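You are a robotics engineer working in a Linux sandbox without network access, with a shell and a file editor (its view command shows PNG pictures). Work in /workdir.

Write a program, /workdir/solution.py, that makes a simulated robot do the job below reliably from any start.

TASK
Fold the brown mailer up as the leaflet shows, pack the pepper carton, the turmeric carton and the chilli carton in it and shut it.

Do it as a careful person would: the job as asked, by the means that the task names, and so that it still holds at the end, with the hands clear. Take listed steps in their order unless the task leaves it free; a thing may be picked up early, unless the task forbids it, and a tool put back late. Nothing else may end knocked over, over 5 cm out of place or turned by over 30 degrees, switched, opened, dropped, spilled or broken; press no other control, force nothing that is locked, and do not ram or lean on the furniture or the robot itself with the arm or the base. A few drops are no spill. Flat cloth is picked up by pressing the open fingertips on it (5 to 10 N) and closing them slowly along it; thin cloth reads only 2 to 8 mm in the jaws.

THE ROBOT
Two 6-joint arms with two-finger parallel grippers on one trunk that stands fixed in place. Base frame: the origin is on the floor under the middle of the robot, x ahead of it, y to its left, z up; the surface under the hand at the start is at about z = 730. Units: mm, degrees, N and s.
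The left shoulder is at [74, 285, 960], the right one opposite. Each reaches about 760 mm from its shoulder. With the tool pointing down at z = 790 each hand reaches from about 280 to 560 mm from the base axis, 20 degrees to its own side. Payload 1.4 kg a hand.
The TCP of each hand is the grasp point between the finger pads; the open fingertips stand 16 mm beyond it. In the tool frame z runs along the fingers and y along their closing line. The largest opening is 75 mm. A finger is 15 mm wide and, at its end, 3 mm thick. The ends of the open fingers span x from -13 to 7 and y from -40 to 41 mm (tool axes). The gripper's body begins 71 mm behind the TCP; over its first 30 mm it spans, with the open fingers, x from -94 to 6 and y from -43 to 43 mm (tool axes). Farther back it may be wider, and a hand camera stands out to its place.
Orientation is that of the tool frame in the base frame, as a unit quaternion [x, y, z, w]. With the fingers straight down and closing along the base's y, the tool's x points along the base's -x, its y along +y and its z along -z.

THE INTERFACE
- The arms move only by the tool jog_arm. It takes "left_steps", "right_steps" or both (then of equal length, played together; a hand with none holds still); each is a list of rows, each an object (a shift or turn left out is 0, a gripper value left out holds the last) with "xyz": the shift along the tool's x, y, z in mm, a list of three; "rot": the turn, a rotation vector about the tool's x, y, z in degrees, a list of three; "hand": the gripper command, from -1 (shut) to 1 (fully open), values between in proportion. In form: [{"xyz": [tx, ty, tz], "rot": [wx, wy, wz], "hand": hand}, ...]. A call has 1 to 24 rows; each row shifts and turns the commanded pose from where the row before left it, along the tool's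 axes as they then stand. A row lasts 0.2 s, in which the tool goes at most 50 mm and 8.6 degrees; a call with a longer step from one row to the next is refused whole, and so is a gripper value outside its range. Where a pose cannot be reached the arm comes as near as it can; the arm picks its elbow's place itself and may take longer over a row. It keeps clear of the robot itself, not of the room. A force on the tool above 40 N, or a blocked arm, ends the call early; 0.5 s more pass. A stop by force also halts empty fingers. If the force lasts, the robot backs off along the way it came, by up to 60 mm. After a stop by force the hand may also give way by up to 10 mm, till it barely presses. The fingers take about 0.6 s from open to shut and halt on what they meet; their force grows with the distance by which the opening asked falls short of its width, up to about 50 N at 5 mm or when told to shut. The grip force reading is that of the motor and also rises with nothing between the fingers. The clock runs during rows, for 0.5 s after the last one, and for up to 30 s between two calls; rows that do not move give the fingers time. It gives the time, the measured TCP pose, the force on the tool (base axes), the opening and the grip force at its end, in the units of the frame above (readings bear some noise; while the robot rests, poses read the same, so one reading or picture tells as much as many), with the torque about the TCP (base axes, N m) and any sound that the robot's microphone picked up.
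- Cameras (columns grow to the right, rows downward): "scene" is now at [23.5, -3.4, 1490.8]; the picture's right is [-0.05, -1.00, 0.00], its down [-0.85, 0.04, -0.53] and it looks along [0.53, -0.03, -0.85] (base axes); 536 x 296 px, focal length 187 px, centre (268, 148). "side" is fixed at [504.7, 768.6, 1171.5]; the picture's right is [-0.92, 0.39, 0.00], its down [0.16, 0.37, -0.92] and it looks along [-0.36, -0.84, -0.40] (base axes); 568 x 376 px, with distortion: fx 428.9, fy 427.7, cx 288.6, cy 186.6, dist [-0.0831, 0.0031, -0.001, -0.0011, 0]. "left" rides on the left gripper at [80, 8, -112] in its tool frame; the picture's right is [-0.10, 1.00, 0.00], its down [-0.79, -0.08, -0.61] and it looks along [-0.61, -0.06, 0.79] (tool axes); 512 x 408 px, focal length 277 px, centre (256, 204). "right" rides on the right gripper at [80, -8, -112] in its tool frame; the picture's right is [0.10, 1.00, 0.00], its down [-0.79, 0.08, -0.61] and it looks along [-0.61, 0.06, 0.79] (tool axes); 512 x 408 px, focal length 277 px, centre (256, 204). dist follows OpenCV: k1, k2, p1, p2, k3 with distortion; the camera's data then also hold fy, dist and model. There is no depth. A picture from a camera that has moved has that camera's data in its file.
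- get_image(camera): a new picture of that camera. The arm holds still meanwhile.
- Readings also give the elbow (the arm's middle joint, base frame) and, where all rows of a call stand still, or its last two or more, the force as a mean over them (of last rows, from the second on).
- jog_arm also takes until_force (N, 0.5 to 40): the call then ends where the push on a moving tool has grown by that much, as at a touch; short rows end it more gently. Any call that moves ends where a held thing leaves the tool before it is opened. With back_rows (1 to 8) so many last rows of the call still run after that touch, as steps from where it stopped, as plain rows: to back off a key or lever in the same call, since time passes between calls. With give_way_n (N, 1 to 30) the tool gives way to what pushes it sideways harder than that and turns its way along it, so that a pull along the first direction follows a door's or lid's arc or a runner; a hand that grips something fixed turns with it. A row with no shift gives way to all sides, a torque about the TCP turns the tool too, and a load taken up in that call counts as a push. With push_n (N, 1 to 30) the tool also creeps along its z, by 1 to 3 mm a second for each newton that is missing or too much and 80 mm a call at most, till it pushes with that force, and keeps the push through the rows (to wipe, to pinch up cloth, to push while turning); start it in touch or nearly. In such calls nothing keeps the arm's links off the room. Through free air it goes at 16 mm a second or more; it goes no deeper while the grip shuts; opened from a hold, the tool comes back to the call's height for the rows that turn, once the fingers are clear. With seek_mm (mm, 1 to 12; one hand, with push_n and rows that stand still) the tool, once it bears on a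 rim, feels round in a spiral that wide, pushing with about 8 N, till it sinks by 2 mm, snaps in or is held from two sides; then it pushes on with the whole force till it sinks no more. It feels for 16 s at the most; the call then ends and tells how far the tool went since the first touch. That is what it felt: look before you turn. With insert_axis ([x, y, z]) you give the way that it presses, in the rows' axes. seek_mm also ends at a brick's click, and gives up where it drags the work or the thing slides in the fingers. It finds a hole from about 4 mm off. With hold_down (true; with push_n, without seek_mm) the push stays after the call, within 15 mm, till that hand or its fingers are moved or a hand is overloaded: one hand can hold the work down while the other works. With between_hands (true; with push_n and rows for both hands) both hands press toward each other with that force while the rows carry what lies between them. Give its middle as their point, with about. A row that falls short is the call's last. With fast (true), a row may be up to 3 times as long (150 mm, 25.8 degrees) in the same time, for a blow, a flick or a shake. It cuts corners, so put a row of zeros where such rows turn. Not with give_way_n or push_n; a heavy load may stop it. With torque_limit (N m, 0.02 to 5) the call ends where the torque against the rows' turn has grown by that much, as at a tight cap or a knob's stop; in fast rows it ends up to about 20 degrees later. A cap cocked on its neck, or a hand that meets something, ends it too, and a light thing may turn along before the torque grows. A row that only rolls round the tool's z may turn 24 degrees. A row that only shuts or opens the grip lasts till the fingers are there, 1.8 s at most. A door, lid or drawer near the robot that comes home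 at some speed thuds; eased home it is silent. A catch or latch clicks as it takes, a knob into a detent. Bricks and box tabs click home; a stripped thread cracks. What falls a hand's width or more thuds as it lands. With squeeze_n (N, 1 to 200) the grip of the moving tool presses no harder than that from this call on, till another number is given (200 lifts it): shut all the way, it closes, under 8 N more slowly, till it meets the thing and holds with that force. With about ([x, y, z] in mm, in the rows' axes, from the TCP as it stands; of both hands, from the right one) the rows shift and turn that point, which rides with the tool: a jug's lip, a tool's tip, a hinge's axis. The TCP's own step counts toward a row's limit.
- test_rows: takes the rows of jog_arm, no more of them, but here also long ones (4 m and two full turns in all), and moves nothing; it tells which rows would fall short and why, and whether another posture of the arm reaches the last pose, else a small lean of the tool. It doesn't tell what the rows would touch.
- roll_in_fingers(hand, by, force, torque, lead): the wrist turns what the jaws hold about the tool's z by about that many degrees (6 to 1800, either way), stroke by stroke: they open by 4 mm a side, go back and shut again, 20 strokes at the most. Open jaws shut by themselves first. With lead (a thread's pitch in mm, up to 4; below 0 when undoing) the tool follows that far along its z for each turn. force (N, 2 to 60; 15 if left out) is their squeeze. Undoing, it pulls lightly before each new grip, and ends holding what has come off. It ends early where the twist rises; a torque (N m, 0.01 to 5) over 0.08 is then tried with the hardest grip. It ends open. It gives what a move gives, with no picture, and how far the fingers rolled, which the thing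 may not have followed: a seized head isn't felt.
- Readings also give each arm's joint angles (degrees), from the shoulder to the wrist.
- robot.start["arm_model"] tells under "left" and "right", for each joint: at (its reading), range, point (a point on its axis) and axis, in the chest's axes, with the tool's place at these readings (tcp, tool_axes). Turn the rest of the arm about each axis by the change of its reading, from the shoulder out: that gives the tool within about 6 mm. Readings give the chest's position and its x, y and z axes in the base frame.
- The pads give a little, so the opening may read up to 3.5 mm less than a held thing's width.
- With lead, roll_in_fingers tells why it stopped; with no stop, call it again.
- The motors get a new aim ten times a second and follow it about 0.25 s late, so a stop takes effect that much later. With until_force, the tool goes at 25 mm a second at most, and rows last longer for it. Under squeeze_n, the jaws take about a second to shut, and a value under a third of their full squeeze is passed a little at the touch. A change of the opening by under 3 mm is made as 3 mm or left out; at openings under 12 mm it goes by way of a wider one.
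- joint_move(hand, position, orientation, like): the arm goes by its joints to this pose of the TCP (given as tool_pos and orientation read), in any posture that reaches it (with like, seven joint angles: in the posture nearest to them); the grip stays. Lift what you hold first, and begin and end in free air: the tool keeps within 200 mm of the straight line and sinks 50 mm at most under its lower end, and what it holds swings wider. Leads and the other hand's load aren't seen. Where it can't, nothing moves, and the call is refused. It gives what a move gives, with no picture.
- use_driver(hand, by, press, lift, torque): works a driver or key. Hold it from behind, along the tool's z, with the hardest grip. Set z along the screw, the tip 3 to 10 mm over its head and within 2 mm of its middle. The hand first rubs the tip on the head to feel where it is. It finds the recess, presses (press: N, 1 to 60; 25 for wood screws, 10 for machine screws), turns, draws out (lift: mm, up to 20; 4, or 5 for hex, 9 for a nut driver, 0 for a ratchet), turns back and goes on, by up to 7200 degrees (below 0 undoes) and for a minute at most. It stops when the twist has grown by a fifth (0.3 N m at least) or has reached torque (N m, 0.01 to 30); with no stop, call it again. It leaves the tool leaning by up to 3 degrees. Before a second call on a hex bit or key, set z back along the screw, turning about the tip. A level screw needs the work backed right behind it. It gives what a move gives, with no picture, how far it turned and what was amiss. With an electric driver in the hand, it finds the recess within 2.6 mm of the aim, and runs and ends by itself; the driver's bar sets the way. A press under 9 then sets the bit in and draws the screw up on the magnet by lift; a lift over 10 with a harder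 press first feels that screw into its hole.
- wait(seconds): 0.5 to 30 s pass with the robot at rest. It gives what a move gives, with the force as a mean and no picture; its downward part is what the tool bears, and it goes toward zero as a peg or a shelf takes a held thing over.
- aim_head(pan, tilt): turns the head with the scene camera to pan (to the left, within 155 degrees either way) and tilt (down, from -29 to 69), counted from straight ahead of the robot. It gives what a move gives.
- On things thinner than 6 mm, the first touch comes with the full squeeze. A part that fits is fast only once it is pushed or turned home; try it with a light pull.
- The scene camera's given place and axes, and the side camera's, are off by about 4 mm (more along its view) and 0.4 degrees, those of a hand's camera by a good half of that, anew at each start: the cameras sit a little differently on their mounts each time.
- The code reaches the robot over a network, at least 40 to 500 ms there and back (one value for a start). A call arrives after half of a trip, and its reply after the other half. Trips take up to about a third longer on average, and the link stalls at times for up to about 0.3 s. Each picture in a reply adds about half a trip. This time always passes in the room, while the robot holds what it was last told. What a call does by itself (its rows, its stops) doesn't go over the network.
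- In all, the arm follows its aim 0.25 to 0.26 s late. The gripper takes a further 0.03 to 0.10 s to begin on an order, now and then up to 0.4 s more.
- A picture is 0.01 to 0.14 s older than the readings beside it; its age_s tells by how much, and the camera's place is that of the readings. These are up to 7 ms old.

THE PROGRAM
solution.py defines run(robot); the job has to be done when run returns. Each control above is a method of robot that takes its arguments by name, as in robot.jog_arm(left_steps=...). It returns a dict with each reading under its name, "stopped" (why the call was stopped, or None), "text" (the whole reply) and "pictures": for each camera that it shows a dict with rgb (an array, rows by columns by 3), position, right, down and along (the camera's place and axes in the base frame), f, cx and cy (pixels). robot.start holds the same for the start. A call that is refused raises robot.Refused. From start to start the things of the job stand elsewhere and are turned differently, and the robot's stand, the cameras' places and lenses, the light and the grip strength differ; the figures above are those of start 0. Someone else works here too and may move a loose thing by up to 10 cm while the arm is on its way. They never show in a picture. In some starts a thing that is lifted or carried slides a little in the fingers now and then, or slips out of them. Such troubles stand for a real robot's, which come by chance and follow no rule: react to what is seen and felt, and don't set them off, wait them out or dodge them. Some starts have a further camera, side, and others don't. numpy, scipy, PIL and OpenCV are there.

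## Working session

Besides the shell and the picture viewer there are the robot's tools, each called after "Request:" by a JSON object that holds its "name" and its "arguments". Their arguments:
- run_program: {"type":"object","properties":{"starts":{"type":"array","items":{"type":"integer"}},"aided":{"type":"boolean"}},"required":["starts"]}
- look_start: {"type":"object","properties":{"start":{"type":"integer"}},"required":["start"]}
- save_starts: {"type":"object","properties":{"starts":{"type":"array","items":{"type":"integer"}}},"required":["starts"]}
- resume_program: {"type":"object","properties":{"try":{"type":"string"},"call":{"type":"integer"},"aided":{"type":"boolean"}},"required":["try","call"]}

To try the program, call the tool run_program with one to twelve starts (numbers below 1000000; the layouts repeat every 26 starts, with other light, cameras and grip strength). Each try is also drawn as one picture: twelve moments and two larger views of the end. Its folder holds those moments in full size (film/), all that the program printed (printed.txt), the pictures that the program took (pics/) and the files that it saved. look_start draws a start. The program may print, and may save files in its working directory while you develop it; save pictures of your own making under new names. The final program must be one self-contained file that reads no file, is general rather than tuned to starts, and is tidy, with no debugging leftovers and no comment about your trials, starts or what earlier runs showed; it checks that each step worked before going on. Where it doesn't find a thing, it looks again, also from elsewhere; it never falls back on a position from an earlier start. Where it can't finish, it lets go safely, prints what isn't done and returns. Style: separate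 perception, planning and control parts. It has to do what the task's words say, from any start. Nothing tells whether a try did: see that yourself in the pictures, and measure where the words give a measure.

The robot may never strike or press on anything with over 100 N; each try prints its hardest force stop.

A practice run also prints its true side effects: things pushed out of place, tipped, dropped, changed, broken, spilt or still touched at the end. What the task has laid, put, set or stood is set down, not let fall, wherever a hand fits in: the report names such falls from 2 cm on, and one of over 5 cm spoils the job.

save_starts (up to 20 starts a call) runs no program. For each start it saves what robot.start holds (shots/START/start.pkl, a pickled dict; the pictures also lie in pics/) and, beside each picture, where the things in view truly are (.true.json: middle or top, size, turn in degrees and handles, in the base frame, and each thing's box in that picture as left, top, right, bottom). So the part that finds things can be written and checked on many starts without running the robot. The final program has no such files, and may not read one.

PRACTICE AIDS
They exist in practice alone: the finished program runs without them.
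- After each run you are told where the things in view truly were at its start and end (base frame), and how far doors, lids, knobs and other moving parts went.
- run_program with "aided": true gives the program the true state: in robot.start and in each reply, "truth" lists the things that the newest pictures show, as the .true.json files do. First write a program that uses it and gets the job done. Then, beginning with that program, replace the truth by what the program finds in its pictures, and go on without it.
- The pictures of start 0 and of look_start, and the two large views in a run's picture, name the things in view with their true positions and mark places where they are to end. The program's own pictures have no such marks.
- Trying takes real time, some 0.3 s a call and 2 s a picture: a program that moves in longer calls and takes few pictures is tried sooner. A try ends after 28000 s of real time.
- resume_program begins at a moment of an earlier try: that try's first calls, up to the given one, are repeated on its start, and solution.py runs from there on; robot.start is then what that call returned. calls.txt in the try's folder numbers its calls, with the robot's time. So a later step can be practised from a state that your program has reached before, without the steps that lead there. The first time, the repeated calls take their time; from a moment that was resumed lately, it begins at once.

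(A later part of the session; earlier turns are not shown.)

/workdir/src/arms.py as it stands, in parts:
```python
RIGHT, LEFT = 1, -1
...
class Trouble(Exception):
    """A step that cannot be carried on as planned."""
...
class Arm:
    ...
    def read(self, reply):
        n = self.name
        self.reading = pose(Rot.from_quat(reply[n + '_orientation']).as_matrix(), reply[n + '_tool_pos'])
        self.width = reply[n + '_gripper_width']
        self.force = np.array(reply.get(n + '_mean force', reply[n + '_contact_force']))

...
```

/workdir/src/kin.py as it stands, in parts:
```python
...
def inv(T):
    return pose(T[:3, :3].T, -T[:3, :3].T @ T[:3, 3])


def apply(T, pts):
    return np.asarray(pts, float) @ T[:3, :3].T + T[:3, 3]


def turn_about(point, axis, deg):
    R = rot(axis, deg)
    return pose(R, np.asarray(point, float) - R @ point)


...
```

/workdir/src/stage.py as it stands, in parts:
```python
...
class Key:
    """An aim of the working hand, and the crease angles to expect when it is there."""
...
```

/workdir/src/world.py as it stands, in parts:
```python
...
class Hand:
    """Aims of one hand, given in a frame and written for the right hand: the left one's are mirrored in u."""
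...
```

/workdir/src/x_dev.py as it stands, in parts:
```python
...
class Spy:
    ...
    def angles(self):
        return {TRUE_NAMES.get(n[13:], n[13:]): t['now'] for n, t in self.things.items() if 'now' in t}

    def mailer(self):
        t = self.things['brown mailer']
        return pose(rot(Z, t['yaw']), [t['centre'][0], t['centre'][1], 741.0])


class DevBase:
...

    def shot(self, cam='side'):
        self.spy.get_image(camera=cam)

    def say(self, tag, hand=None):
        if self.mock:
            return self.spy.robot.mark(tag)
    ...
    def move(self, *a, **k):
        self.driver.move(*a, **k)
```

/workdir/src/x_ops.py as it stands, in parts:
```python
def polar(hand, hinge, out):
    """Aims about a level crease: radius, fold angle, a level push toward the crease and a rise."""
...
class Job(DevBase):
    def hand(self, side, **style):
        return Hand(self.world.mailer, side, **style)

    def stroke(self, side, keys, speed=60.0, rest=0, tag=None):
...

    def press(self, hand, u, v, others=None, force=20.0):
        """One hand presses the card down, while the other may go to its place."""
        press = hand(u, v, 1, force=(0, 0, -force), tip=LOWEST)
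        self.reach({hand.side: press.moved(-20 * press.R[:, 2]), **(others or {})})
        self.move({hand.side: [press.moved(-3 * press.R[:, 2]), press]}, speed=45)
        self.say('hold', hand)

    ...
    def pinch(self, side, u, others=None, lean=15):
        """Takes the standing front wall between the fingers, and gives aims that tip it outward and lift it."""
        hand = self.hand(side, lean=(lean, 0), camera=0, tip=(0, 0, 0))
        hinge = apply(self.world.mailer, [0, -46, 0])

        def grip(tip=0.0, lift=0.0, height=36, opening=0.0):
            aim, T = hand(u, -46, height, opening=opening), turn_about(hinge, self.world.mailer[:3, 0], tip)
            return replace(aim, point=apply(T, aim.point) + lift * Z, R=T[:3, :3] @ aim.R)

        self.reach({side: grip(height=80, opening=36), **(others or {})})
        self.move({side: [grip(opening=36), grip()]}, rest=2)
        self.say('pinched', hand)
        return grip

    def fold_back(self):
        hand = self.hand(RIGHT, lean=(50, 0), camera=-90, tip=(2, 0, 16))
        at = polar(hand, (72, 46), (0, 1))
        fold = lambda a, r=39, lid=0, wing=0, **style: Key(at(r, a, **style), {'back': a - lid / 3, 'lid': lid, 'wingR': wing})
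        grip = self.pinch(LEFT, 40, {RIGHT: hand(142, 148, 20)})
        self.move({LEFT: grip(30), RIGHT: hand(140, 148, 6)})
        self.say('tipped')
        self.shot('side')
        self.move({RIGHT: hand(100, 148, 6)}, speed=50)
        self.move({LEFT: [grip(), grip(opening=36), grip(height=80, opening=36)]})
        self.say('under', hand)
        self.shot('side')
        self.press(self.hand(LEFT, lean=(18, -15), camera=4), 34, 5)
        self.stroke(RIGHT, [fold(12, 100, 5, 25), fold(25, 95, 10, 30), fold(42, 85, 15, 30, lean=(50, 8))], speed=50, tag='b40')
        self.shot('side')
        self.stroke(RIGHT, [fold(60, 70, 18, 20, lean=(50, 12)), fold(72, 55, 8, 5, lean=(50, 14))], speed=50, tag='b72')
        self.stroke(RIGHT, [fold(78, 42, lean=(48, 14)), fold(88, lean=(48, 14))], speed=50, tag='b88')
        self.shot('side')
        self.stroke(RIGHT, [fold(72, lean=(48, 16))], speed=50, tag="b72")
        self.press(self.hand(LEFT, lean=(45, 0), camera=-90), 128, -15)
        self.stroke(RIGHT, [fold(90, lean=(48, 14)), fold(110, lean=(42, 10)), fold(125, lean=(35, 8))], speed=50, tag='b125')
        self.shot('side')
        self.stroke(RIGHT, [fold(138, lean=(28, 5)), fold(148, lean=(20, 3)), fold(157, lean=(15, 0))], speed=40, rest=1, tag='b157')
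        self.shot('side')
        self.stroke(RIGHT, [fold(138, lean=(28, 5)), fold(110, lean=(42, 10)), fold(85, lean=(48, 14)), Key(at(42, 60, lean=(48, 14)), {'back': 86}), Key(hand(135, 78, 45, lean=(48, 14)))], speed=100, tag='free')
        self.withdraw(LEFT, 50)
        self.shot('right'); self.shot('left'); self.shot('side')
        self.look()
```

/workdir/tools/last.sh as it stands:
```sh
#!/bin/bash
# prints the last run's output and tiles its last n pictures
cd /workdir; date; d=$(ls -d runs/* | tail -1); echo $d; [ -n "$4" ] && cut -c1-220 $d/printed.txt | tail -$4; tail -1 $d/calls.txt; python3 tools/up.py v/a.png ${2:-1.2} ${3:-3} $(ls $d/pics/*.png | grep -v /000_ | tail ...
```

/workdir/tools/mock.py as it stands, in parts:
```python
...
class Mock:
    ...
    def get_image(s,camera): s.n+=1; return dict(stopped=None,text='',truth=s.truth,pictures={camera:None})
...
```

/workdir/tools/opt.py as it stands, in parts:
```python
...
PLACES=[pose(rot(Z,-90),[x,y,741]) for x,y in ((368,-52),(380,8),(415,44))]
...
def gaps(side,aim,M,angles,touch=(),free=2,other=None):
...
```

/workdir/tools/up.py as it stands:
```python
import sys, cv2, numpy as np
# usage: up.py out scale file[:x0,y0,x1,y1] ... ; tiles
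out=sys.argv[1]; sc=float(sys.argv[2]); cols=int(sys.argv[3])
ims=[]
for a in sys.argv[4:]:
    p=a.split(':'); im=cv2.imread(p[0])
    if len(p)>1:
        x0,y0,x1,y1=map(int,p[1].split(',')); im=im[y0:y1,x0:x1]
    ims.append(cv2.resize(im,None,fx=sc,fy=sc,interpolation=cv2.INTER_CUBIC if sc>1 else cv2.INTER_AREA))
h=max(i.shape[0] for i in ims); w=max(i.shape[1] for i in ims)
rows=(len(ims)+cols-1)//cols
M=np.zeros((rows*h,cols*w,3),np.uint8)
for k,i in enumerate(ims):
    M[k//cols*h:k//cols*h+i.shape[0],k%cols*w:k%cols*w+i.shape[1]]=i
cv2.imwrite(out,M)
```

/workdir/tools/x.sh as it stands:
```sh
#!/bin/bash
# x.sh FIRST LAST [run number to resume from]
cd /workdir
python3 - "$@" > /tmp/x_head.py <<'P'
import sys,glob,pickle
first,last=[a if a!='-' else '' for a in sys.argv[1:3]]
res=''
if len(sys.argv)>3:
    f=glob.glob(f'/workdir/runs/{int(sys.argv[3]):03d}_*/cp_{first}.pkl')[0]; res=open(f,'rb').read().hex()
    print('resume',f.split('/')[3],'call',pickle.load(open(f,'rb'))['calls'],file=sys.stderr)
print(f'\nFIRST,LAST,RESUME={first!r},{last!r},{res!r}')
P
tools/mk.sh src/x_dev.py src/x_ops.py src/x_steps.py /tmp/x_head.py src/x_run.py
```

View /workdir/v/a.png

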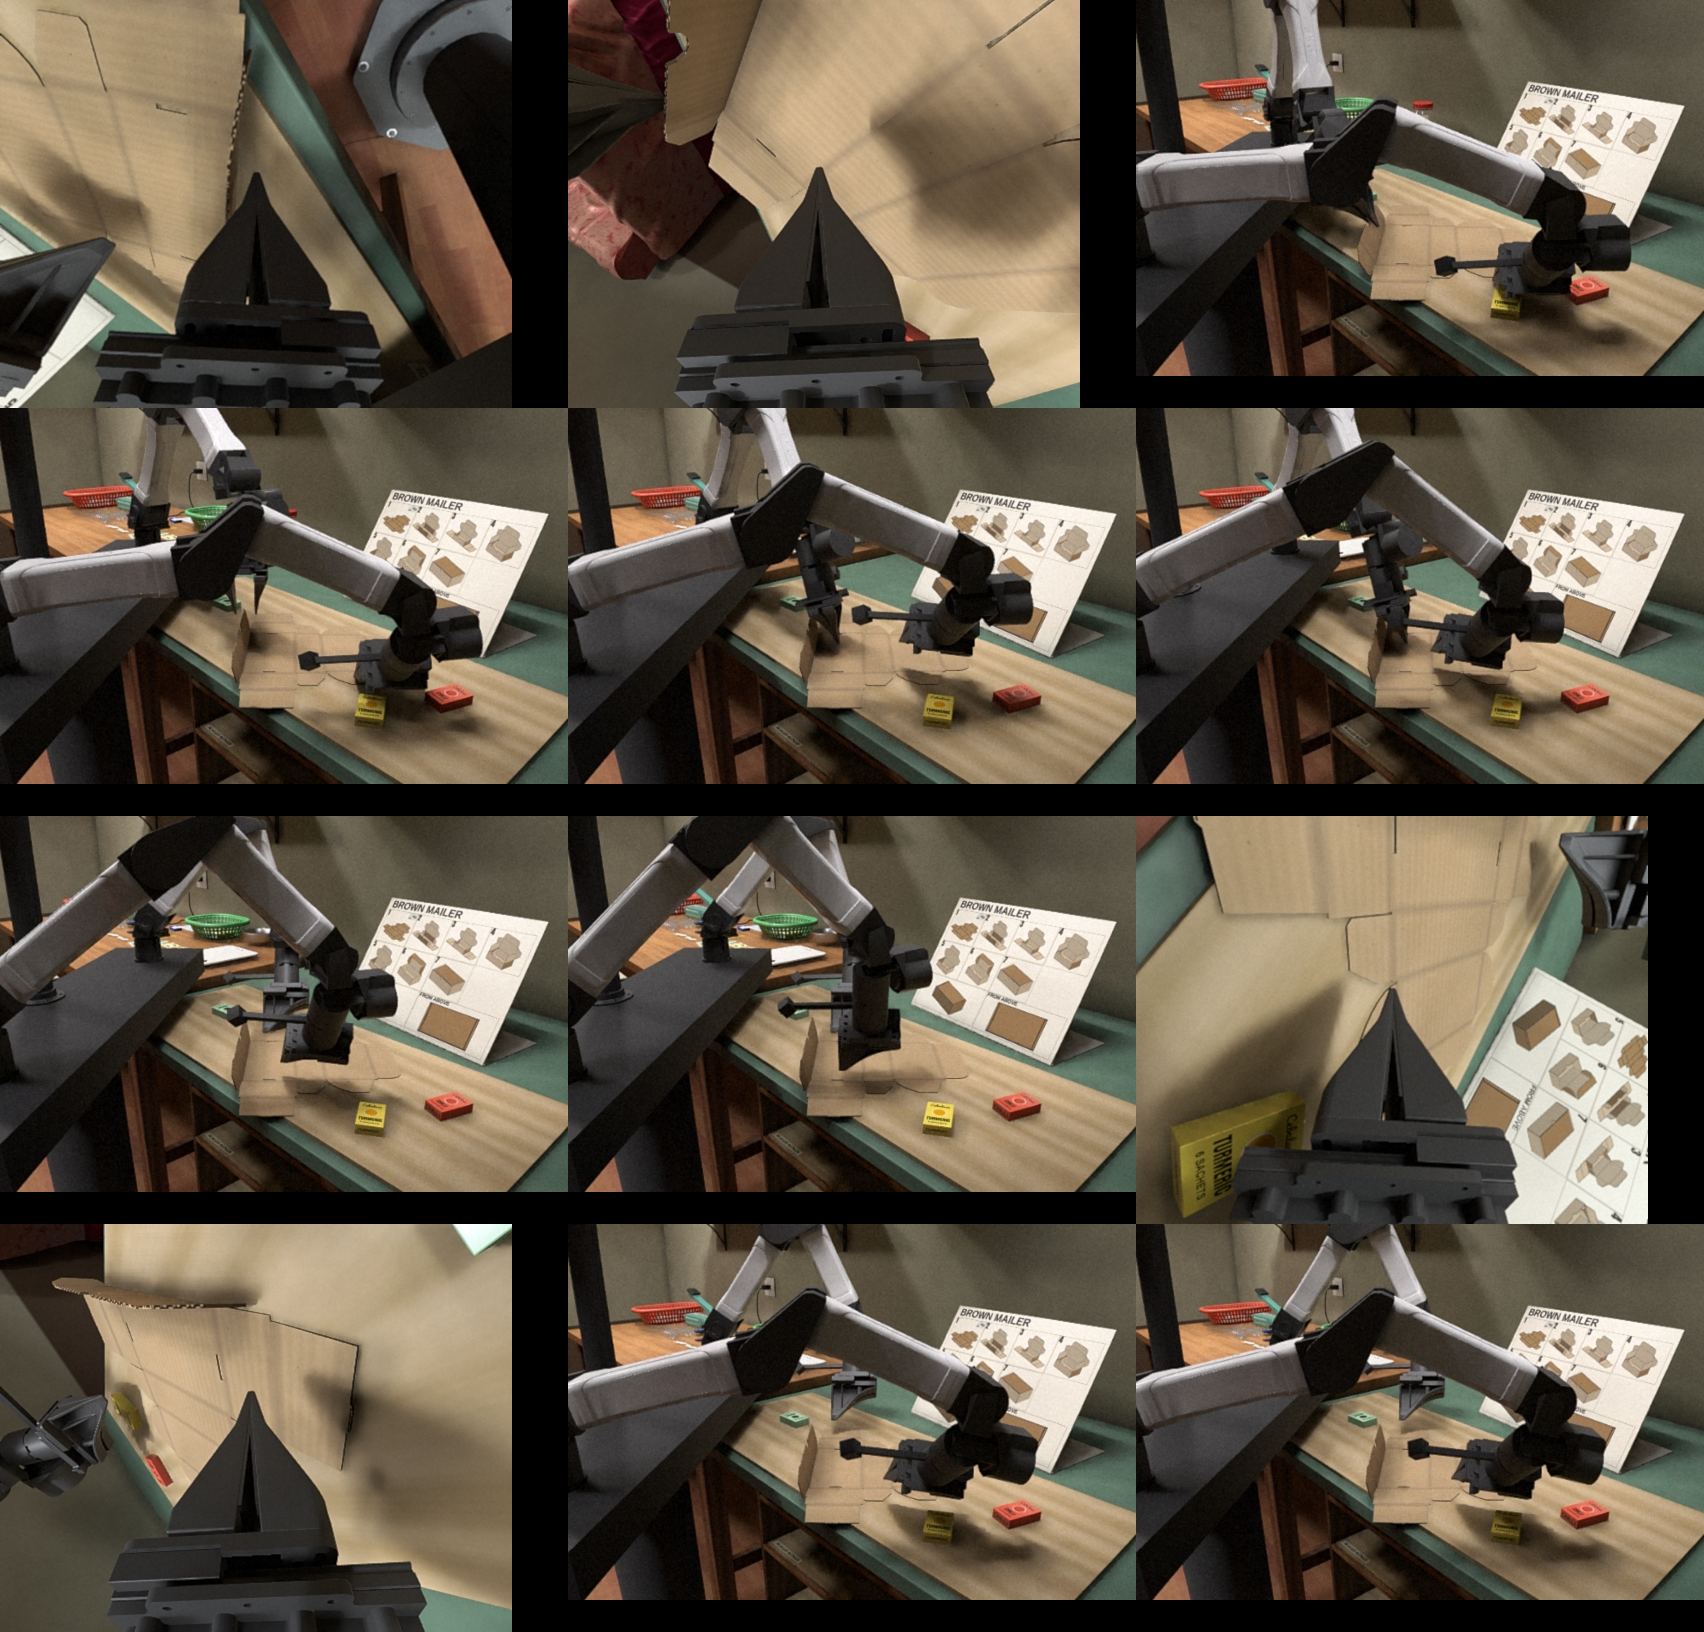

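```bash
cd /workdir; python3 - <<'E'
s=open('src/x_ops.py').read()
s=s.replace("self.move({LEFT: grip(30), RIGHT: hand(140, 148, 6)})","self.move({LEFT: grip(33, 45), RIGHT: hand(140, 148, 7)})")
s=s.replace("self.move({RIGHT: hand(100, 148, 6)}, speed=50)","self.move({RIGHT: hand(102, 148, 7)}, speed=50)")
s=s.replace("""        self.stroke(RIGHT, [fold(60, 70, 18""","""        if not self.mock and self.spy.angles()['back'] < 10:
            raise Trouble('not under')
        self.stroke(RIGHT, [fold(60, 70, 18""")
open('src/x_ops.py','w').write(s)
s=open('src/x_dev.py').read()
s=s.replace("""    def shot(self, cam='side'):
        self.spy.get_image(camera=cam)
""","""    def shot(self, cam='side'):
        self.spy.get_image(camera=cam)
        if not self.mock and any(abs(a - self.shown.get(n, 0)) > 0.6 for n, a in self.spy.angles().items()):
            self.say('  seen')
""")
open('src/x_dev.py','w').write(s)
E
tools/x.sh back back 17; python3 tools/mock.py | grep '!!'
```

```text
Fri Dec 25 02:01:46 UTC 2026resume 017_start1 call 14
```

Request:
{"name": "resume_program", "arguments": {"try": "017_start1", "call": 14, "aided": true}}

```text
start 1: the program ran to its end; ended at 57 s after 12 calls; force stops 1, the hardest at 40 N; side effects: parcel is still touched; parcel right dust is still touched; picture: runs/018_start1/film.png
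truly, at the start (base frame, mm): brown mailer middle [401.0, 5.0, 741.0], turned -45.0 degrees; pepper carton middle [256.0, 248.0, 748.0], turned -132.0 degrees; brown mailer inside top [404.0, 8.0, 742.0], turned -45.0 degrees; turmeric carton middle [552.0, -187.0, 748.0], turned -11.0 degrees; chilli carton middle [677.0, -146.0, 748.0], turned -64.0 degrees; brown mailer front wall middle [350.0, -46.0, 741.0], turned to 0.0 degrees (shut 90.0, open 0.0); brown mailer right front ear middle [424.0, -117.0, 741.0], turned to -0.0 degrees (shut 90.0, open 0.0); brown mailer left inner wall middle [282.0, 124.0, 741.0], turned to -0.0 degrees (shut 90.0, open 0.0); brown mailer left wall top middle [302.0, 104.0, 741.0], turned to -0.0 degrees (shut 90.0, open 0.0); brown mailer left outer wall middle [322.0, 84.0, 741.0], turned to 0.0 degrees (shut 90.0, open 0.0); brown mailer left back ear middle [378.0, 128.0, 741.0], turned to 0.0 degrees (shut 90.0, open 0.0); brown mailer left front ear middle [278.0, 28.0, 741.0], turned to -0.0 degrees (shut 90.0, open 0.0); brown mailer left lid wing middle [434.0, 175.0, 741.0], turned to 0.0 degrees (shut 90.0, open 0.0); brown mailer right outer wall middle [480.0, -74.0, 741.0], turned to 0.0 degrees (shut 90.0, open 0.0); brown mailer right wall top middle [500.0, -94.0, 741.0], turned to -0.0 degrees (shut 90.0, open 0.0); brown mailer back wall middle [452.0, 56.0, 741.0], turned to -0.0 degrees (shut 90.0, open 0.0)
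truly, at the end (base frame, mm): brown mailer middle [381.0, 31.0, 741.0], turned -81.0 degrees; pepper carton middle [256.0, 248.0, 748.0], turned -132.0 degrees; brown mailer inside top [385.0, 31.0, 742.0], turned -81.0 degrees; turmeric carton middle [552.0, -187.0, 748.0], turned -11.0 degrees; chilli carton middle [677.0, -146.0, 748.0], turned -64.0 degrees; brown mailer right lid wing middle [538.0, -42.0, 746.0], turned to 9.7 degrees (shut 90.0, open 0.0); brown mailer front wall middle [330.0, 23.0, 766.0], turned to 77.1 degrees (shut 90.0, open 0.0); sample parcel work board middle [449.0, 53.0, 735.0], turned -45.0 degrees; brown mailer back wall middle [452.0, 42.0, 741.0], turned to 0.8 degrees (shut 90.0, open 0.0); brown mailer right back ear middle [466.0, -60.0, 741.0], turned to 0.2 degrees (shut 90.0, open 0.0); brown mailer left outer wall middle [364.0, 142.0, 741.0], turned to 0.1 degrees (shut 90.0, open 0.0); brown mailer left back ear middle [435.0, 143.0, 742.0], turned to 0.7 degrees (shut 90.0, open 0.0); brown mailer right outer wall middle [398.0, -80.0, 741.0], turned to 0.1 degrees (shut 90.0, open 0.0); brown mailer lid middle [522.0, 53.0, 742.0], turned to 0.0 degrees (shut 90.0, open 0.0); brown mailer right front ear middle [344.0, -79.0, 764.0], turned to -6.5 degrees (shut 90.0, open 0.0); brown mailer right wall top middle [403.0, -108.0, 741.0], turned to 0.2 degrees (shut 90.0, open 0.0)
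truly, parts that move: brown mailer front wall turns from 90 (shut) to 0 (open) degrees: 0 at the start, 0 to 146.9 on the way, 77.1 at the end; brown mailer right front ear turns from 90 (shut) to 0 (open) degrees: -0 at the start, -18.9 to 0.1 on the way, -6.5 at the end; brown mailer left inner wall turns from 90 (shut) to 0 (open) degrees: -0 at the start, -0 to -0 on the way, -0 at the end; brown mailer left wall top turns from 90 (shut) to 0 (open) degrees: -0 at the start, -0 to 0.3 on the way, 0.3 at the end; brown mailer left outer wall turns from 90 (shut) to 0 (open) degrees: 0 at the start, 0 to 0.9 on the way, 0.1 at the end; brown mailer left back ear turns from 90 (shut) to 0 (open) degrees: 0 at the start, 0 to 0.7 on the way, 0.7 at the end; brown mailer left front ear turns from 90 (shut) to 0 (open) degrees: -0 at the start, -6.5 to 0.1 on the way, -6.5 at the end; brown mailer left lid wing turns from 90 (shut) to 0 (open) degrees: 0 at the start, 0 to 0.1 on the way, 0.1 at the end
== checkpoint back 14
#3 42s pinched M382,15,-87 front=90 fearR=-6 fearL=-6 |l [ 38.5 -45.5  37.1] F[-2.  2.  2.]
#4 44s tipped M378,19,-87 tilt8 front=49
#7 49s under M378,27,-85 tilt1 front=77 outerL=1 wingR=2 |r [104.6 147.8   4.1] F[ 0.  4. -2.]
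#10 54s hold M377,29,-85 bearL=1 back=1 wingR=4 |l [38.8 -2.3 -2.3] F[ 1. -5. 28.]
TROUBLE stopped in row 5 (left hand): the force on the tool passed its limit at 40 N (the readings are from after the stop); the commanded pose is now the measured one
#11 56s trouble M381,31,-81 outerL=0 wingR=10
```

```bash
cd /workdir; tools/last.sh 12 0.9 3
```

```text
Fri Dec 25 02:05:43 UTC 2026
runs/018_start1
26 56.5 s get_image
```

View /workdir/v/a.png

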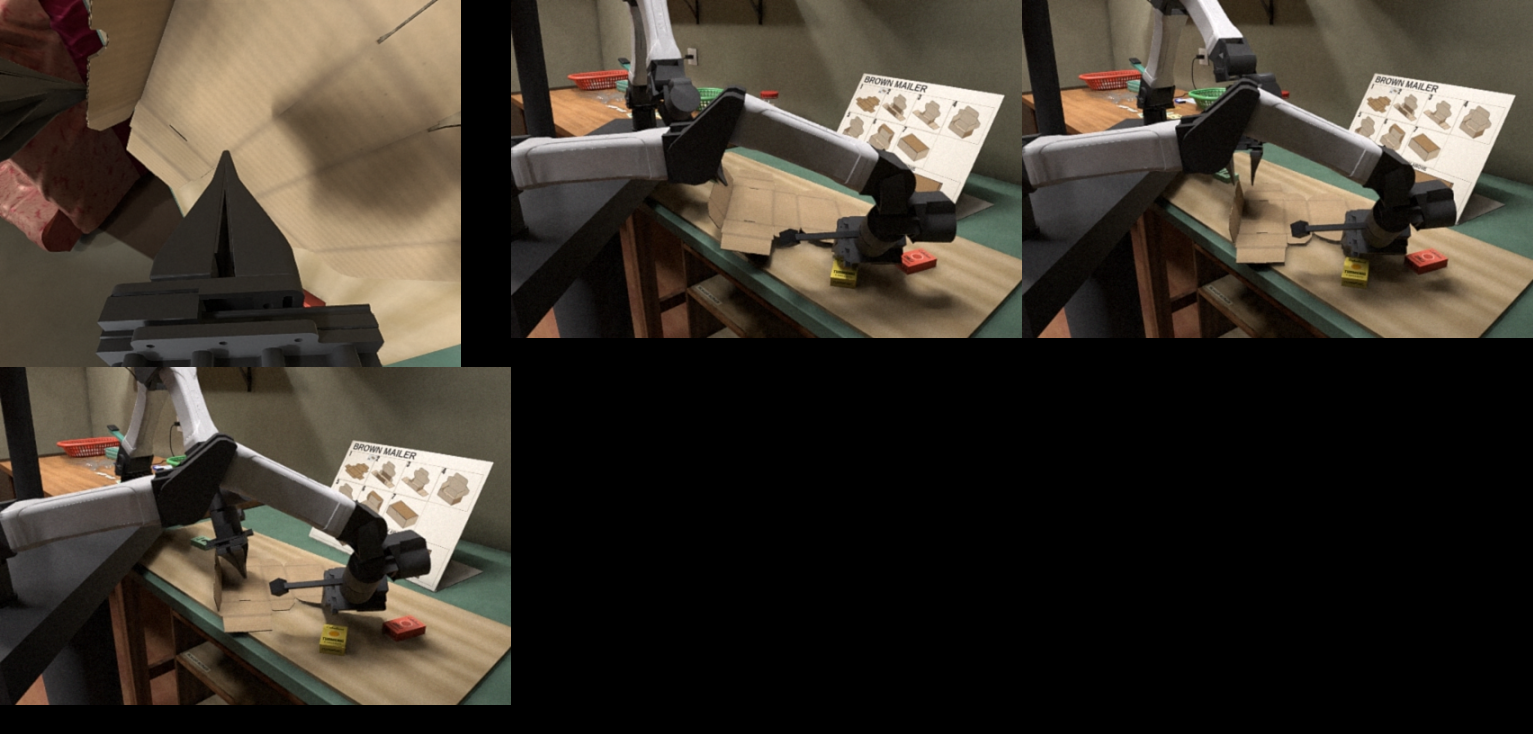

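```bash
cd /workdir; python3 - <<'E'
s=open('src/x_ops.py').read()
s=s.replace("""gives aims that tip it outward and lift it.""","""gives aims that roll the mailer to raise its far side.""")
s=s.replace("hinge = apply(self.world.mailer, [0, -46, 0])","edge = apply(self.world.mailer, [side * 85, 0, 0])")
s=s.replace("def grip(tip=0.0, lift=0.0, height=36, opening=0.0):","def grip(roll=0.0, lift=0.0, height=36, opening=0.0):")
s=s.replace("turn_about(hinge, self.world.mailer[:3, 0], tip)","turn_about(edge, self.world.mailer[:3, 1], side * roll)")
s=s.replace("grip(33, 45)","grip(10, 3)")
s=s.replace("others=None, force=20.0","others=None, force=15.0")
open('src/x_ops.py','w').write(s)
E
tools/x.sh back back 17; python3 tools/mock.py tipped | grep '!!\|tipped'; python3 - <<'E'
exec(open('/workdir/tools/opt.py').read())
M=PLACES[1]; T=turn_about(apply(M,[-85,0,0]),M[:3,1],-10); print(apply(inv(M)@T@M,[120,0,0]))
E
```

```text
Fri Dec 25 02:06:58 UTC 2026
  4   12s tipped          l[front:f0:4] 
[116.9   0.   35.6]resume 017_start1 call 14
```

Request:
{"name": "resume_program", "arguments": {"try": "017_start1", "call": 14, "aided": true}}

```text
start 1: the program ran to its end; ended at 79 s after 28 calls; force stops 0; side effects: none; picture: runs/019_start1/film.png
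truly, at the start (base frame, mm): brown mailer middle [401.0, 5.0, 741.0], turned -45.0 degrees; pepper carton middle [256.0, 248.0, 748.0], turned -132.0 degrees; brown mailer inside top [404.0, 8.0, 742.0], turned -45.0 degrees; turmeric carton middle [552.0, -187.0, 748.0], turned -11.0 degrees; chilli carton middle [677.0, -146.0, 748.0], turned -64.0 degrees; brown mailer front wall middle [350.0, -46.0, 741.0], turned to 0.0 degrees (shut 90.0, open 0.0); brown mailer right front ear middle [424.0, -117.0, 741.0], turned to -0.0 degrees (shut 90.0, open 0.0); brown mailer left inner wall middle [282.0, 124.0, 741.0], turned to -0.0 degrees (shut 90.0, open 0.0); brown mailer left wall top middle [302.0, 104.0, 741.0], turned to -0.0 degrees (shut 90.0, open 0.0); brown mailer left outer wall middle [322.0, 84.0, 741.0], turned to 0.0 degrees (shut 90.0, open 0.0); brown mailer left back ear middle [378.0, 128.0, 741.0], turned to 0.0 degrees (shut 90.0, open 0.0); brown mailer left front ear middle [278.0, 28.0, 741.0], turned to -0.0 degrees (shut 90.0, open 0.0); brown mailer left lid wing middle [434.0, 175.0, 741.0], turned to 0.0 degrees (shut 90.0, open 0.0); brown mailer right outer wall middle [480.0, -74.0, 741.0], turned to 0.0 degrees (shut 90.0, open 0.0); brown mailer right wall top middle [500.0, -94.0, 741.0], turned to -0.0 degrees (shut 90.0, open 0.0); brown mailer back wall middle [452.0, 56.0, 741.0], turned to -0.0 degrees (shut 90.0, open 0.0)
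truly, at the end (base frame, mm): brown mailer middle [380.0, 22.0, 748.0], turned -86.0 degrees; pepper carton middle [256.0, 248.0, 748.0], turned -132.0 degrees; brown mailer inside top [384.0, 22.0, 748.0], turned -86.0 degrees; turmeric carton middle [552.0, -187.0, 748.0], turned -11.0 degrees; chilli carton middle [677.0, -146.0, 748.0], turned -64.0 degrees; brown mailer left inner wall middle [370.0, 189.0, 749.0], turned to 1.1 degrees (shut 90.0, open 0.0); brown mailer left wall top middle [371.0, 162.0, 748.0], turned to 1.2 degrees (shut 90.0, open 0.0); brown mailer left outer wall middle [373.0, 134.0, 748.0], turned to 0.1 degrees (shut 90.0, open 0.0); brown mailer left front ear middle [324.0, 121.0, 779.0], turned to -6.6 degrees (shut 90.0, open 0.0); brown mailer right back ear middle [456.0, -77.0, 741.0], turned to 0.1 degrees (shut 90.0, open 0.0); brown mailer right lid wing middle [529.0, -61.0, 753.0], turned to 39.9 degrees (shut 90.0, open 0.0); brown mailer right wall top middle [389.0, -118.0, 748.0], turned to 0.3 degrees (shut 90.0, open 0.0); brown mailer right inner wall middle [391.0, -146.0, 748.0], turned to -0.0 degrees (shut 90.0, open 0.0); brown mailer right outer wall middle [387.0, -90.0, 748.0], turned to 0.1 degrees (shut 90.0, open 0.0); brown mailer left back ear middle [443.0, 129.0, 742.0], turned to 1.3 degrees (shut 90.0, open 0.0); brown mailer right front ear middle [337.0, -84.0, 779.0], turned to -6.5 degrees (shut 90.0, open 0.0)
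truly, parts that move: brown mailer front wall turns from 90 (shut) to 0 (open) degrees: 0 at the start, 0 to 90.2 on the way, 77.2 at the end; brown mailer right front ear turns from 90 (shut) to 0 (open) degrees: -0 at the start, -6.5 to -0 on the way, -6.5 at the end; brown mailer left inner wall turns from 90 (shut) to 0 (open) degrees: -0 at the start, -0 to 1.1 on the way, 1.1 at the end; brown mailer left wall top turns from 90 (shut) to 0 (open) degrees: -0 at the start, -0 to 1.3 on the way, 1.2 at the end; brown mailer left outer wall turns from 90 (shut) to 0 (open) degrees: 0 at the start, -0.1 to 6.8 on the way, 0.1 at the end; brown mailer left back ear turns from 90 (shut) to 0 (open) degrees: 0 at the start, 0 to 4.2 on the way, 1.3 at the end; brown mailer left front ear turns from 90 (shut) to 0 (open) degrees: -0 at the start, -6.6 to -0 on the way, -6.6 at the end; brown mailer left lid wing turns from 90 (shut) to 0 (open) degrees: 0 at the start, 0 to 0.1 on the way, 0.1 at the end
== checkpoint back 14
#3 42s pinched M381,15,-87 front=90 fearR=-6 fearL=-6 |l [ 38.8 -46.4  36.7] F[-0.  0.  1.]
#4 43s tipped M381,19,-87 tilt9 innerL=1 topL=1 outerL=6 bearL=4
#7 48s under M382,19,-86 tilt5 front=77 outerL=1 back=1 wingR=3 |r [103.8 145.4   4.6] F[ 1.  6. -2.]
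#10 52s hold M382,20,-86 bearL=1 back=6 lid=2 wingR=11 |l [37.3 -0.7 -1.2] F[ 1. -3. 23.]
#11 55s b40 M383,20,-86 back=29 lid=7 wingR=51 |r [ 79.3 115.8  50.7] F[ 2. -3.  0.]
#12 55s   seen M383,20,-86 wingR=52
#13 58s b72 M383,20,-86 back=8 wingR=40 |r [73.3 62.8 49.7] F[ 0.  6. -2.]
#14 59s b88 M383,20,-86  |r [71.8 46.6 38.1] F[ 0.  6. -2.]
#16 61s b72 M383,20,-86  |r [72.2 58.9 38.1] F[ 0. -1.  1.]
#18 68s hold M383,19,-86 outerL=-0 |l [131.5 -16.2  -2.8] F[ 6.  1. 18.]
#19 70s b125 M383,18,-86  |r [72.  21.5 30.9] F[ 0.  3. -2.]
#21 72s b157 M383,18,-86  |r [72.8  7.3 14.6] F[-1.  3. -2.]
#23 76s free M383,17,-86  |r [134.4  79.2  47.3] F[ 0. -3.  2.]
== checkpoint end 41
```

```bash
cd /workdir; tools/last.sh 10 0.9 3
```

```text
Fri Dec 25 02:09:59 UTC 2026
runs/019_start1
42 79.2 s get_image
```

View /workdir/v/a.png

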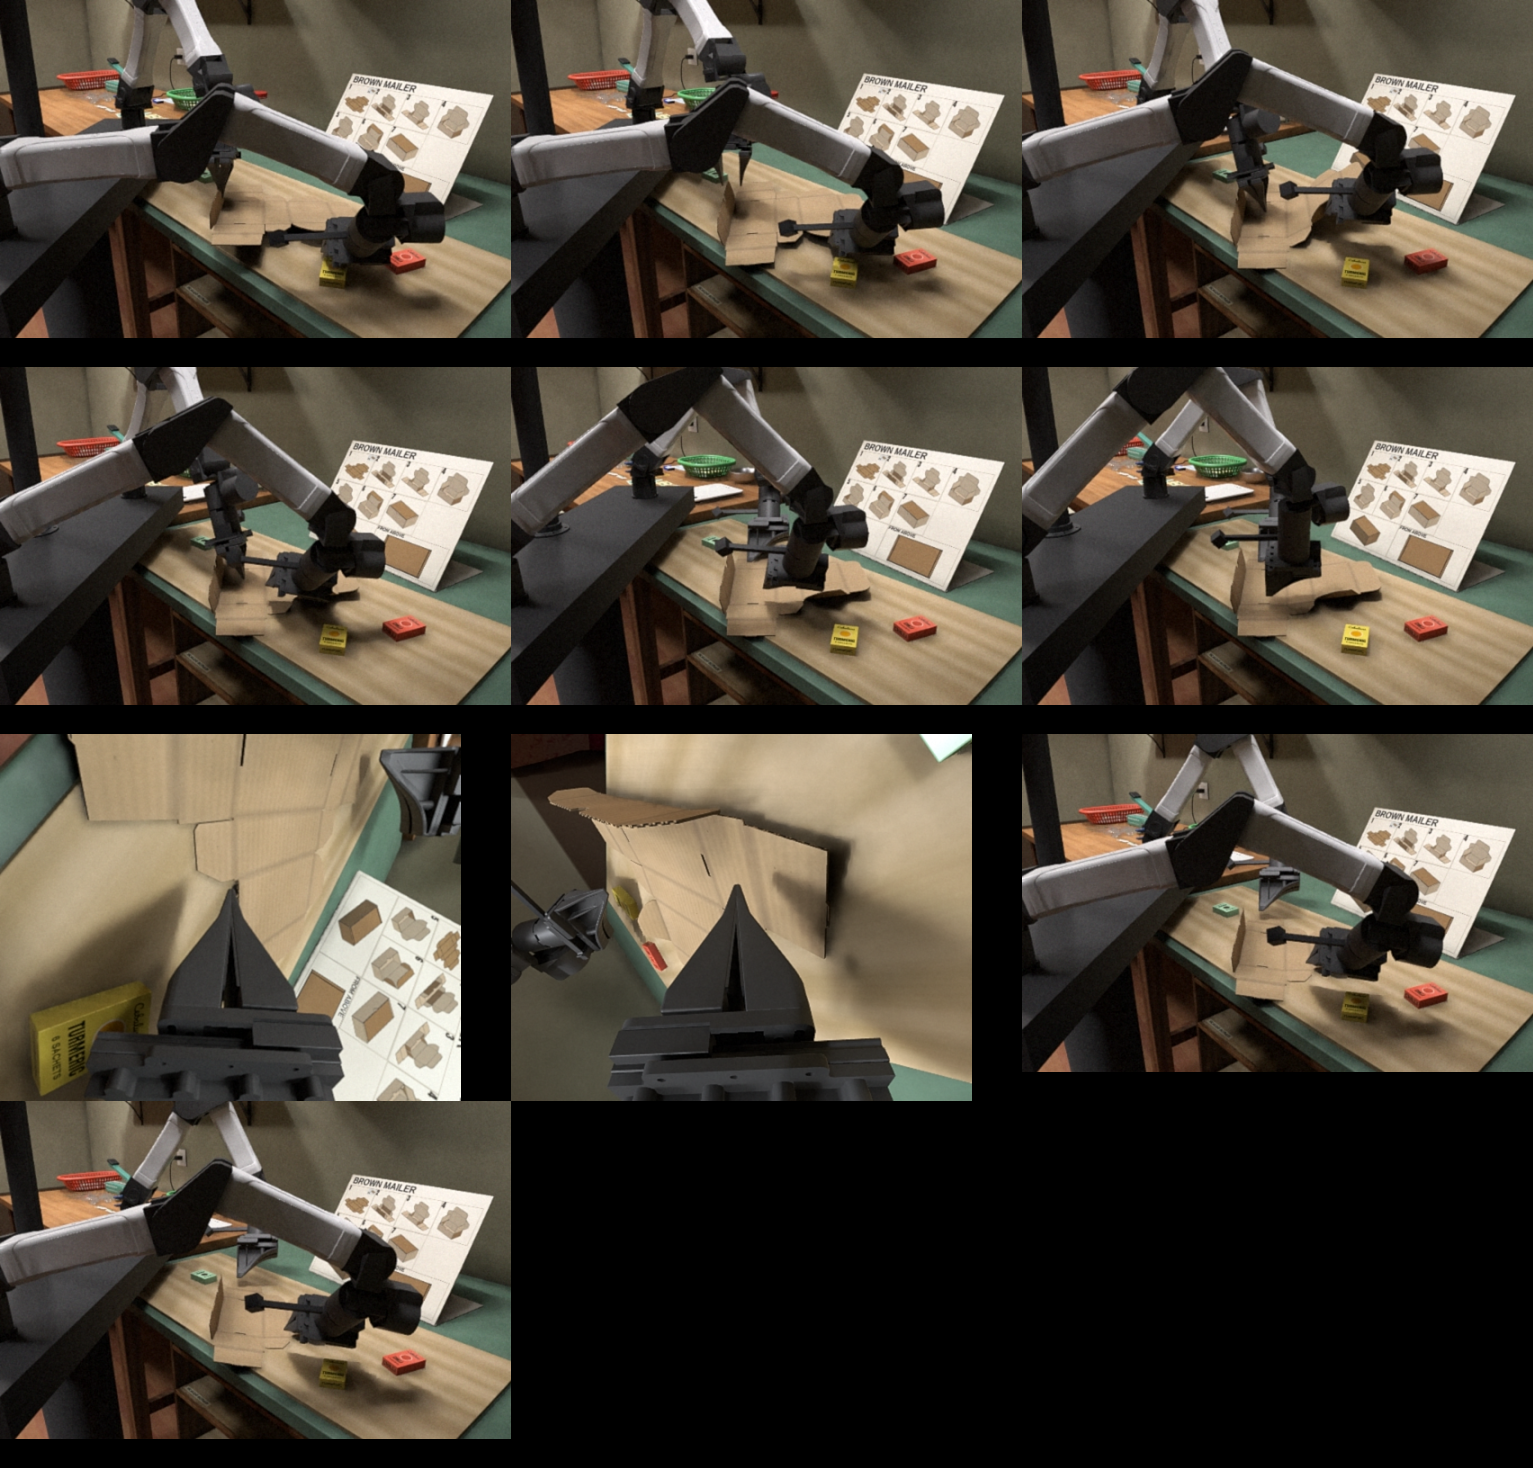

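```bash
cd /workdir; cat > /tmp/t1.py <<'E'
exec(open('/workdir/tools/opt.py').read())
for lean in ((50,0),(50,-10),(45,-20),(55,-15),(40,-10),(50,10),(50,20)):
  for cam in (-90,-60,-120):
    print(lean,cam,end=' ')
    for M in PLACES:
        h=Hand(M,RIGHT,lean,cam,(2,0,16))
        print(' |',*[f'{min(gaps(RIGHT,h(*p),M,{}).values()):4.0f}' for p in ((105,204,6),(58,204,6),(58,185,70),(58,130,110),(58,85,100),(58,70,50))],end='')
    print()
E
python3 /tmp/t1.py
```

```text
(50, 0) -90  |  -99  -99    0   53   58   58 |  -99  -99  -99   56   60   60 |  -99  -99  -99    2   61   61
(50, 0) -60  |  -99  -99   15   54   58   58 |  -99  -99  -99   57   61   61 |  -99  -99  -99    5   62   62
(50, 0) -120  |  -99  -99   17   56   57   45 |  -99  -99  -99   59   59   45 |  -99  -99  -99   25   61   45
(50, -10) -90  |   23   23   60   60   60   61 |   23   23   50   64   65   66 |  -99  -99  -99   59   68   67
(50, -10) -60  |   24   24   61   61   62   62 |   24   24   54   66   67   67 |  -99  -99  -99   60   69   68
(50, -10) -120  |    9    9   59   59   60   53 |    9    9   56   63   64   53 |  -99  -99    1   65   66   53
(45, -20) -90  |   25   25   71   72   63   53 |   25   25   77   78   71   61 |   25   25   46   81   82   69
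(45, -20) -60  |   25   25   73   74   61   51 |   25   25   78   80   70   60 |   25   25   49   83   85   69
(45, -20) -120  |   21   21   70   70   60   51 |   21   22   75   76   67   59 |   22   22   53   79   81   65
(55, -15) -90  |   19   19   54   54   54   55 |   19   19   59   60   61   61 |    9  -99   35   63   64   63
(55, -15) -60  |   11   11   55   55   56   55 |   11   11   60   61   63   55 |   11   11   41   64   66   55
(55, -15) -120  |    3    3   53   53   53   47 |    3    3   58   58   59   47 |    3    3   42   61   63   47
(40, -10) -90  |   30   30   56   76   76   74 |   27   19   39   78   81   74 |  -99  -99  -99   45   81   74
(40, -10) -60  |   31   31   60   77   78   72 |   31   25   42   78   82   75 |  -99  -99  -99   45   80   75
(40, -10) -120  |   23   23   62   75   75   67 |   23   23   48   79   79   67 |  -99  -99  -99   56   81   67
(50, 10) -90  |  -99  -99  -99   12   39   55 |  -99  -99  -99  -99   47   56 |  -99  -99  -99  -99   13   41
(50, 10) -60  |  -99  -99  -99   14   39   56 |  -99  -99  -99  -99   47   56 |  -99  -99  -99  -99   13   43
(50, 10) -120  |  -99  -99  -99   18   41   35 |  -99  -99  -99   17   51   35 |  -99  -99  -99  -99   32   35
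(50, 20) -90  |  -99  -99  -99  -99    2   21 |  -99  -99  -99  -99    1   26 |  -99  -99  -99  -99  -99  -99
(50, 20) -60  |  -99  -99  -99  -99    2   22 |  -99  -99  -99  -99    0   27 |  -99  -99  -99  -99  -99  -99
(50, 20) -120  |  -99  -99  -99  -99    8   24 |  -99  -99  -99  -99   13   24 |  -99  -99  -99  -99  -99  -99
```

```bash
cd /workdir; python3 - <<'E'
s=open('src/x_ops.py').read()
i=s.index("        hand = self.hand(RIGHT, lean=(50, 0), camera=-90"); j=s.index("        self.stroke(RIGHT, [fold(72, lean=(48, 16))]")
s=s[:i]+'''        hand = self.hand(RIGHT, lean=(45, -20), camera=-90, tip=(4, 0, 16))
        at = polar(hand, (68, 46), (0, 1))
        fold = lambda a, **style: Key(at(39, a, **style), {'back': a, 'lid': 0})
        key = lambda point, lean, back, lid: Key(hand(*point, lean=lean), {'back': back, 'lid': lid})
        grip = self.pinch(LEFT, 40, {RIGHT: hand(102, 206, 22)})
        self.move({LEFT: grip(11, 3), RIGHT: hand(100, 206, 7)})
        self.say('tipped')
        self.move({RIGHT: hand(52, 206, 7)}, speed=60)
        self.move({LEFT: [grip(), grip(opening=36), grip(height=80, opening=36)]})
        self.say('under', hand)
        self.shot('side')
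        self.press(self.hand(LEFT, lean=(18, -15), camera=4), 34, 8)
        self.stroke(RIGHT, [key((54, 200, 24), (45, -20), 10, 7), key((55, 186, 58), (47, -17), 20, 13), key((56, 162, 90), (48, -12), 30, 20),
                            key((57, 130, 114), (50, -6), 40, 26)], speed=70, tag='b40')
        self.shot('side')
        if not self.mock and self.spy.angles()['back'] < 15:
            raise Trouble('not under')
        self.stroke(RIGHT, [key((60, 96, 108), (50, 0), 55, 21), key((64, 77, 72), (50, 8), 66, 9)], speed=70, tag='b66')
        self.stroke(RIGHT, [key((68, 60, 42), (48, 14), 74, 0), fold(90, lean=(48, 14))], speed=50, tag='b90')
        self.shot('side')
'''+s[j:]
s=s.replace("fold(157, lean=(15, 0))]","fold(160, lean=(15, 0))]")
open('src/x_ops.py','w').write(s)
E
tools/x.sh back back 17; python3 tools/mock.py tipped
```

```text
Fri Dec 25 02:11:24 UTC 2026
== back
  3   11s pinched         l[front:f2:0] 
  4   13s tipped          l[front:f0:4] 
 10   22s b40.0           r[lid:f2:6 tuck:f1:-3] 
 11   23s b40.1           r[tuck:f1:-3] 
 12   23s b40.2           r[tuck:f1:-3] 
 13   24s b40.3           r[lid:f0:4 tuck:f1:-3] 
 15   26s b66.0           r[lid:f1:-1 tuck:f1:1 wingR:f1:-2] 
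 16   26s b66.1           r[lid:f1:-0 wingR:f4:-4] 
 17   28s b90.0           r[back:f0:-1 lid:f0:-0 bearR:f1:-0 wingR:f3:-1] 
 18   28s b90.1           r[back:f0:-1 lid:f1:1 bearR:f1:1 wingR:f1:1] 
 20   30s b72.0           r[back:f0:-2 lid:f1:-1 bearR:f1:-2 wingR:body:-3] 
 22   36s hold            r[back:f0:-2 lid:f1:-1 bearR:f1:-2 wingR:body:-3] 
 23   37s b125.0          r[back:f0:-1 lid:f1:1 bearR:f1:1 wingR:f1:1] 
 24   38s b125.1          r[back:f0:-0 lid:f0:4 bearR:f1:4 wingR:f1:5] 
 25   38s b125.2          r[back:f0:0 lid:f0:6 bearR:f1:6] 
 27   39s b157.0          r[back:f0:1] 
 28   40s b157.1          r[back:f0:2] 
 29   40s b157.2          r[back:f0:3] 
 31   42s free.0          r[back:f0:1] 
 32   42s free.1          r[back:f0:-0 lid:f0:4 bearR:f1:4 wingR:f1:5] 
 33   43s free.2          r[back:f0:-2 lid:f1:-0 bearR:f1:-0 wingR:f1:-0] 
time 45resume 017_start1 call 14
```

Request:
{"name": "resume_program", "arguments": {"try": "017_start1", "call": 14, "aided": true}}

```text
start 1: the program ran to its end; ended at 57 s after 12 calls; force stops 0; side effects: parcel is still touched; picture: runs/020_start1/film.png
truly, at the start (base frame, mm): brown mailer middle [401.0, 5.0, 741.0], turned -45.0 degrees; pepper carton middle [256.0, 248.0, 748.0], turned -132.0 degrees; brown mailer inside top [404.0, 8.0, 742.0], turned -45.0 degrees; turmeric carton middle [552.0, -187.0, 748.0], turned -11.0 degrees; chilli carton middle [677.0, -146.0, 748.0], turned -64.0 degrees; brown mailer front wall middle [350.0, -46.0, 741.0], turned to 0.0 degrees (shut 90.0, open 0.0); brown mailer right front ear middle [424.0, -117.0, 741.0], turned to -0.0 degrees (shut 90.0, open 0.0); brown mailer left inner wall middle [282.0, 124.0, 741.0], turned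 to -0.0 degrees (shut 90.0, open 0.0); brown mailer left wall top middle [302.0, 104.0, 741.0], turned to -0.0 degrees (shut 90.0, open 0.0); brown mailer left outer wall middle [322.0, 84.0, 741.0], turned to 0.0 degrees (shut 90.0, open 0.0); brown mailer left back ear middle [378.0, 128.0, 741.0], turned to 0.0 degrees (shut 90.0, open 0.0); brown mailer left front ear middle [278.0, 28.0, 741.0], turned to -0.0 degrees (shut 90.0, open 0.0); brown mailer left lid wing middle [434.0, 175.0, 741.0], turned to 0.0 degrees (shut 90.0, open 0.0); brown mailer right outer wall middle [480.0, -74.0, 741.0], turned to 0.0 degrees (shut 90.0, open 0.0); brown mailer right wall top middle [500.0, -94.0, 741.0], turned to -0.0 degrees (shut 90.0, open 0.0); brown mailer back wall middle [452.0, 56.0, 741.0], turned to -0.0 degrees (shut 90.0, open 0.0)
truly, at the end (base frame, mm): brown mailer middle [380.0, 23.0, 741.0], turned -82.0 degrees; pepper carton middle [256.0, 248.0, 748.0], turned -132.0 degrees; brown mailer inside top [384.0, 23.0, 742.0], turned -82.0 degrees; turmeric carton middle [552.0, -187.0, 748.0], turned -11.0 degrees; chilli carton middle [677.0, -146.0, 748.0], turned -64.0 degrees; brown mailer front wall middle [329.0, 16.0, 766.0], turned to 77.4 degrees (shut 90.0, open 0.0); sample parcel work board middle [449.0, 53.0, 735.0], turned -45.0 degrees; brown mailer back wall middle [451.0, 32.0, 741.0], turned to 0.0 degrees (shut 90.0, open 0.0); brown mailer left outer wall middle [365.0, 134.0, 741.0], turned to 0.5 degrees (shut 90.0, open 0.0); brown mailer left back ear middle [436.0, 134.0, 741.0], turned to 1.3 degrees (shut 90.0, open 0.0); brown mailer right lid wing middle [535.0, -54.0, 741.0], turned to 0.0 degrees (shut 90.0, open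 0.0); brown mailer right back ear middle [463.0, -70.0, 741.0], turned to 0.1 degrees (shut 90.0, open 0.0); brown mailer right outer wall middle [395.0, -88.0, 741.0], turned to 0.0 degrees (shut 90.0, open 0.0); brown mailer left inner wall middle [358.0, 189.0, 743.0], turned to 1.2 degrees (shut 90.0, open 0.0); brown mailer lid middle [522.0, 41.0, 741.0], turned to 0.1 degrees (shut 90.0, open 0.0); brown mailer right front ear middle [340.0, -87.0, 764.0], turned to -6.5 degrees (shut 90.0, open 0.0)
truly, parts that move: brown mailer front wall turns from 90 (shut) to 0 (open) degrees: 0 at the start, 0 to 90.2 on the way, 77.4 at the end; brown mailer right front ear turns from 90 (shut) to 0 (open) degrees: -0 at the start, -6.5 to -0 on the way, -6.5 at the end; brown mailer left inner wall turns from 90 (shut) to 0 (open) degrees: -0 at the start, -0 to 1.2 on the way, 1.2 at the end; brown mailer left wall top turns from 90 (shut) to 0 (open) degrees: -0 at the start, -0 to 1.7 on the way, 1.2 at the end; brown mailer left outer wall turns from 90 (shut) to 0 (open) degrees: 0 at the start, 0 to 7.3 on the way, 0.5 at the end; brown mailer left back ear turns from 90 (shut) to 0 (open) degrees: 0 at the start, 0 to 4.5 on the way, 1.3 at the end; brown mailer left front ear turns from 90 (shut) to 0 (open) degrees: -0 at the start, -6.8 to -0 on the way, -6.3 at the end; brown mailer left lid wing turns from 90 (shut) to 0 (open) degrees: 0 at the start, 0 to 0.1 on the way, 0.1 at the end
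== checkpoint back 14
#3 43s pinched M381,15,-87 front=90 fearR=-6 fearL=-6 |l [ 38.8 -45.8  37. ] F[ 1. -2.  1.]
#4 44s tipped M381,18,-87 tilt10 innerL=1 topL=2 outerL=7 bearL=4
#6 48s under M380,23,-82 front=77 outerL=0 |r [ 53.9 204.9   9. ] F[ 2. -4.  2.]
#9 53s hold M380,23,-82 bearL=1 |l [38.1  1.6 -1.2] F[ 2. -4. 22.]
#10 56s b40 M380,23,-82  |r [ 58.4 130.6 110.3] F[-1.  2. -1.]
TROUBLE not under
#11 56s trouble M380,23,-82
```

```bash
cd /workdir; tools/last.sh 9 0.9 3
```

```text
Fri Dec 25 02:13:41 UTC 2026
runs/020_start1
26 56.4 s get_image
```

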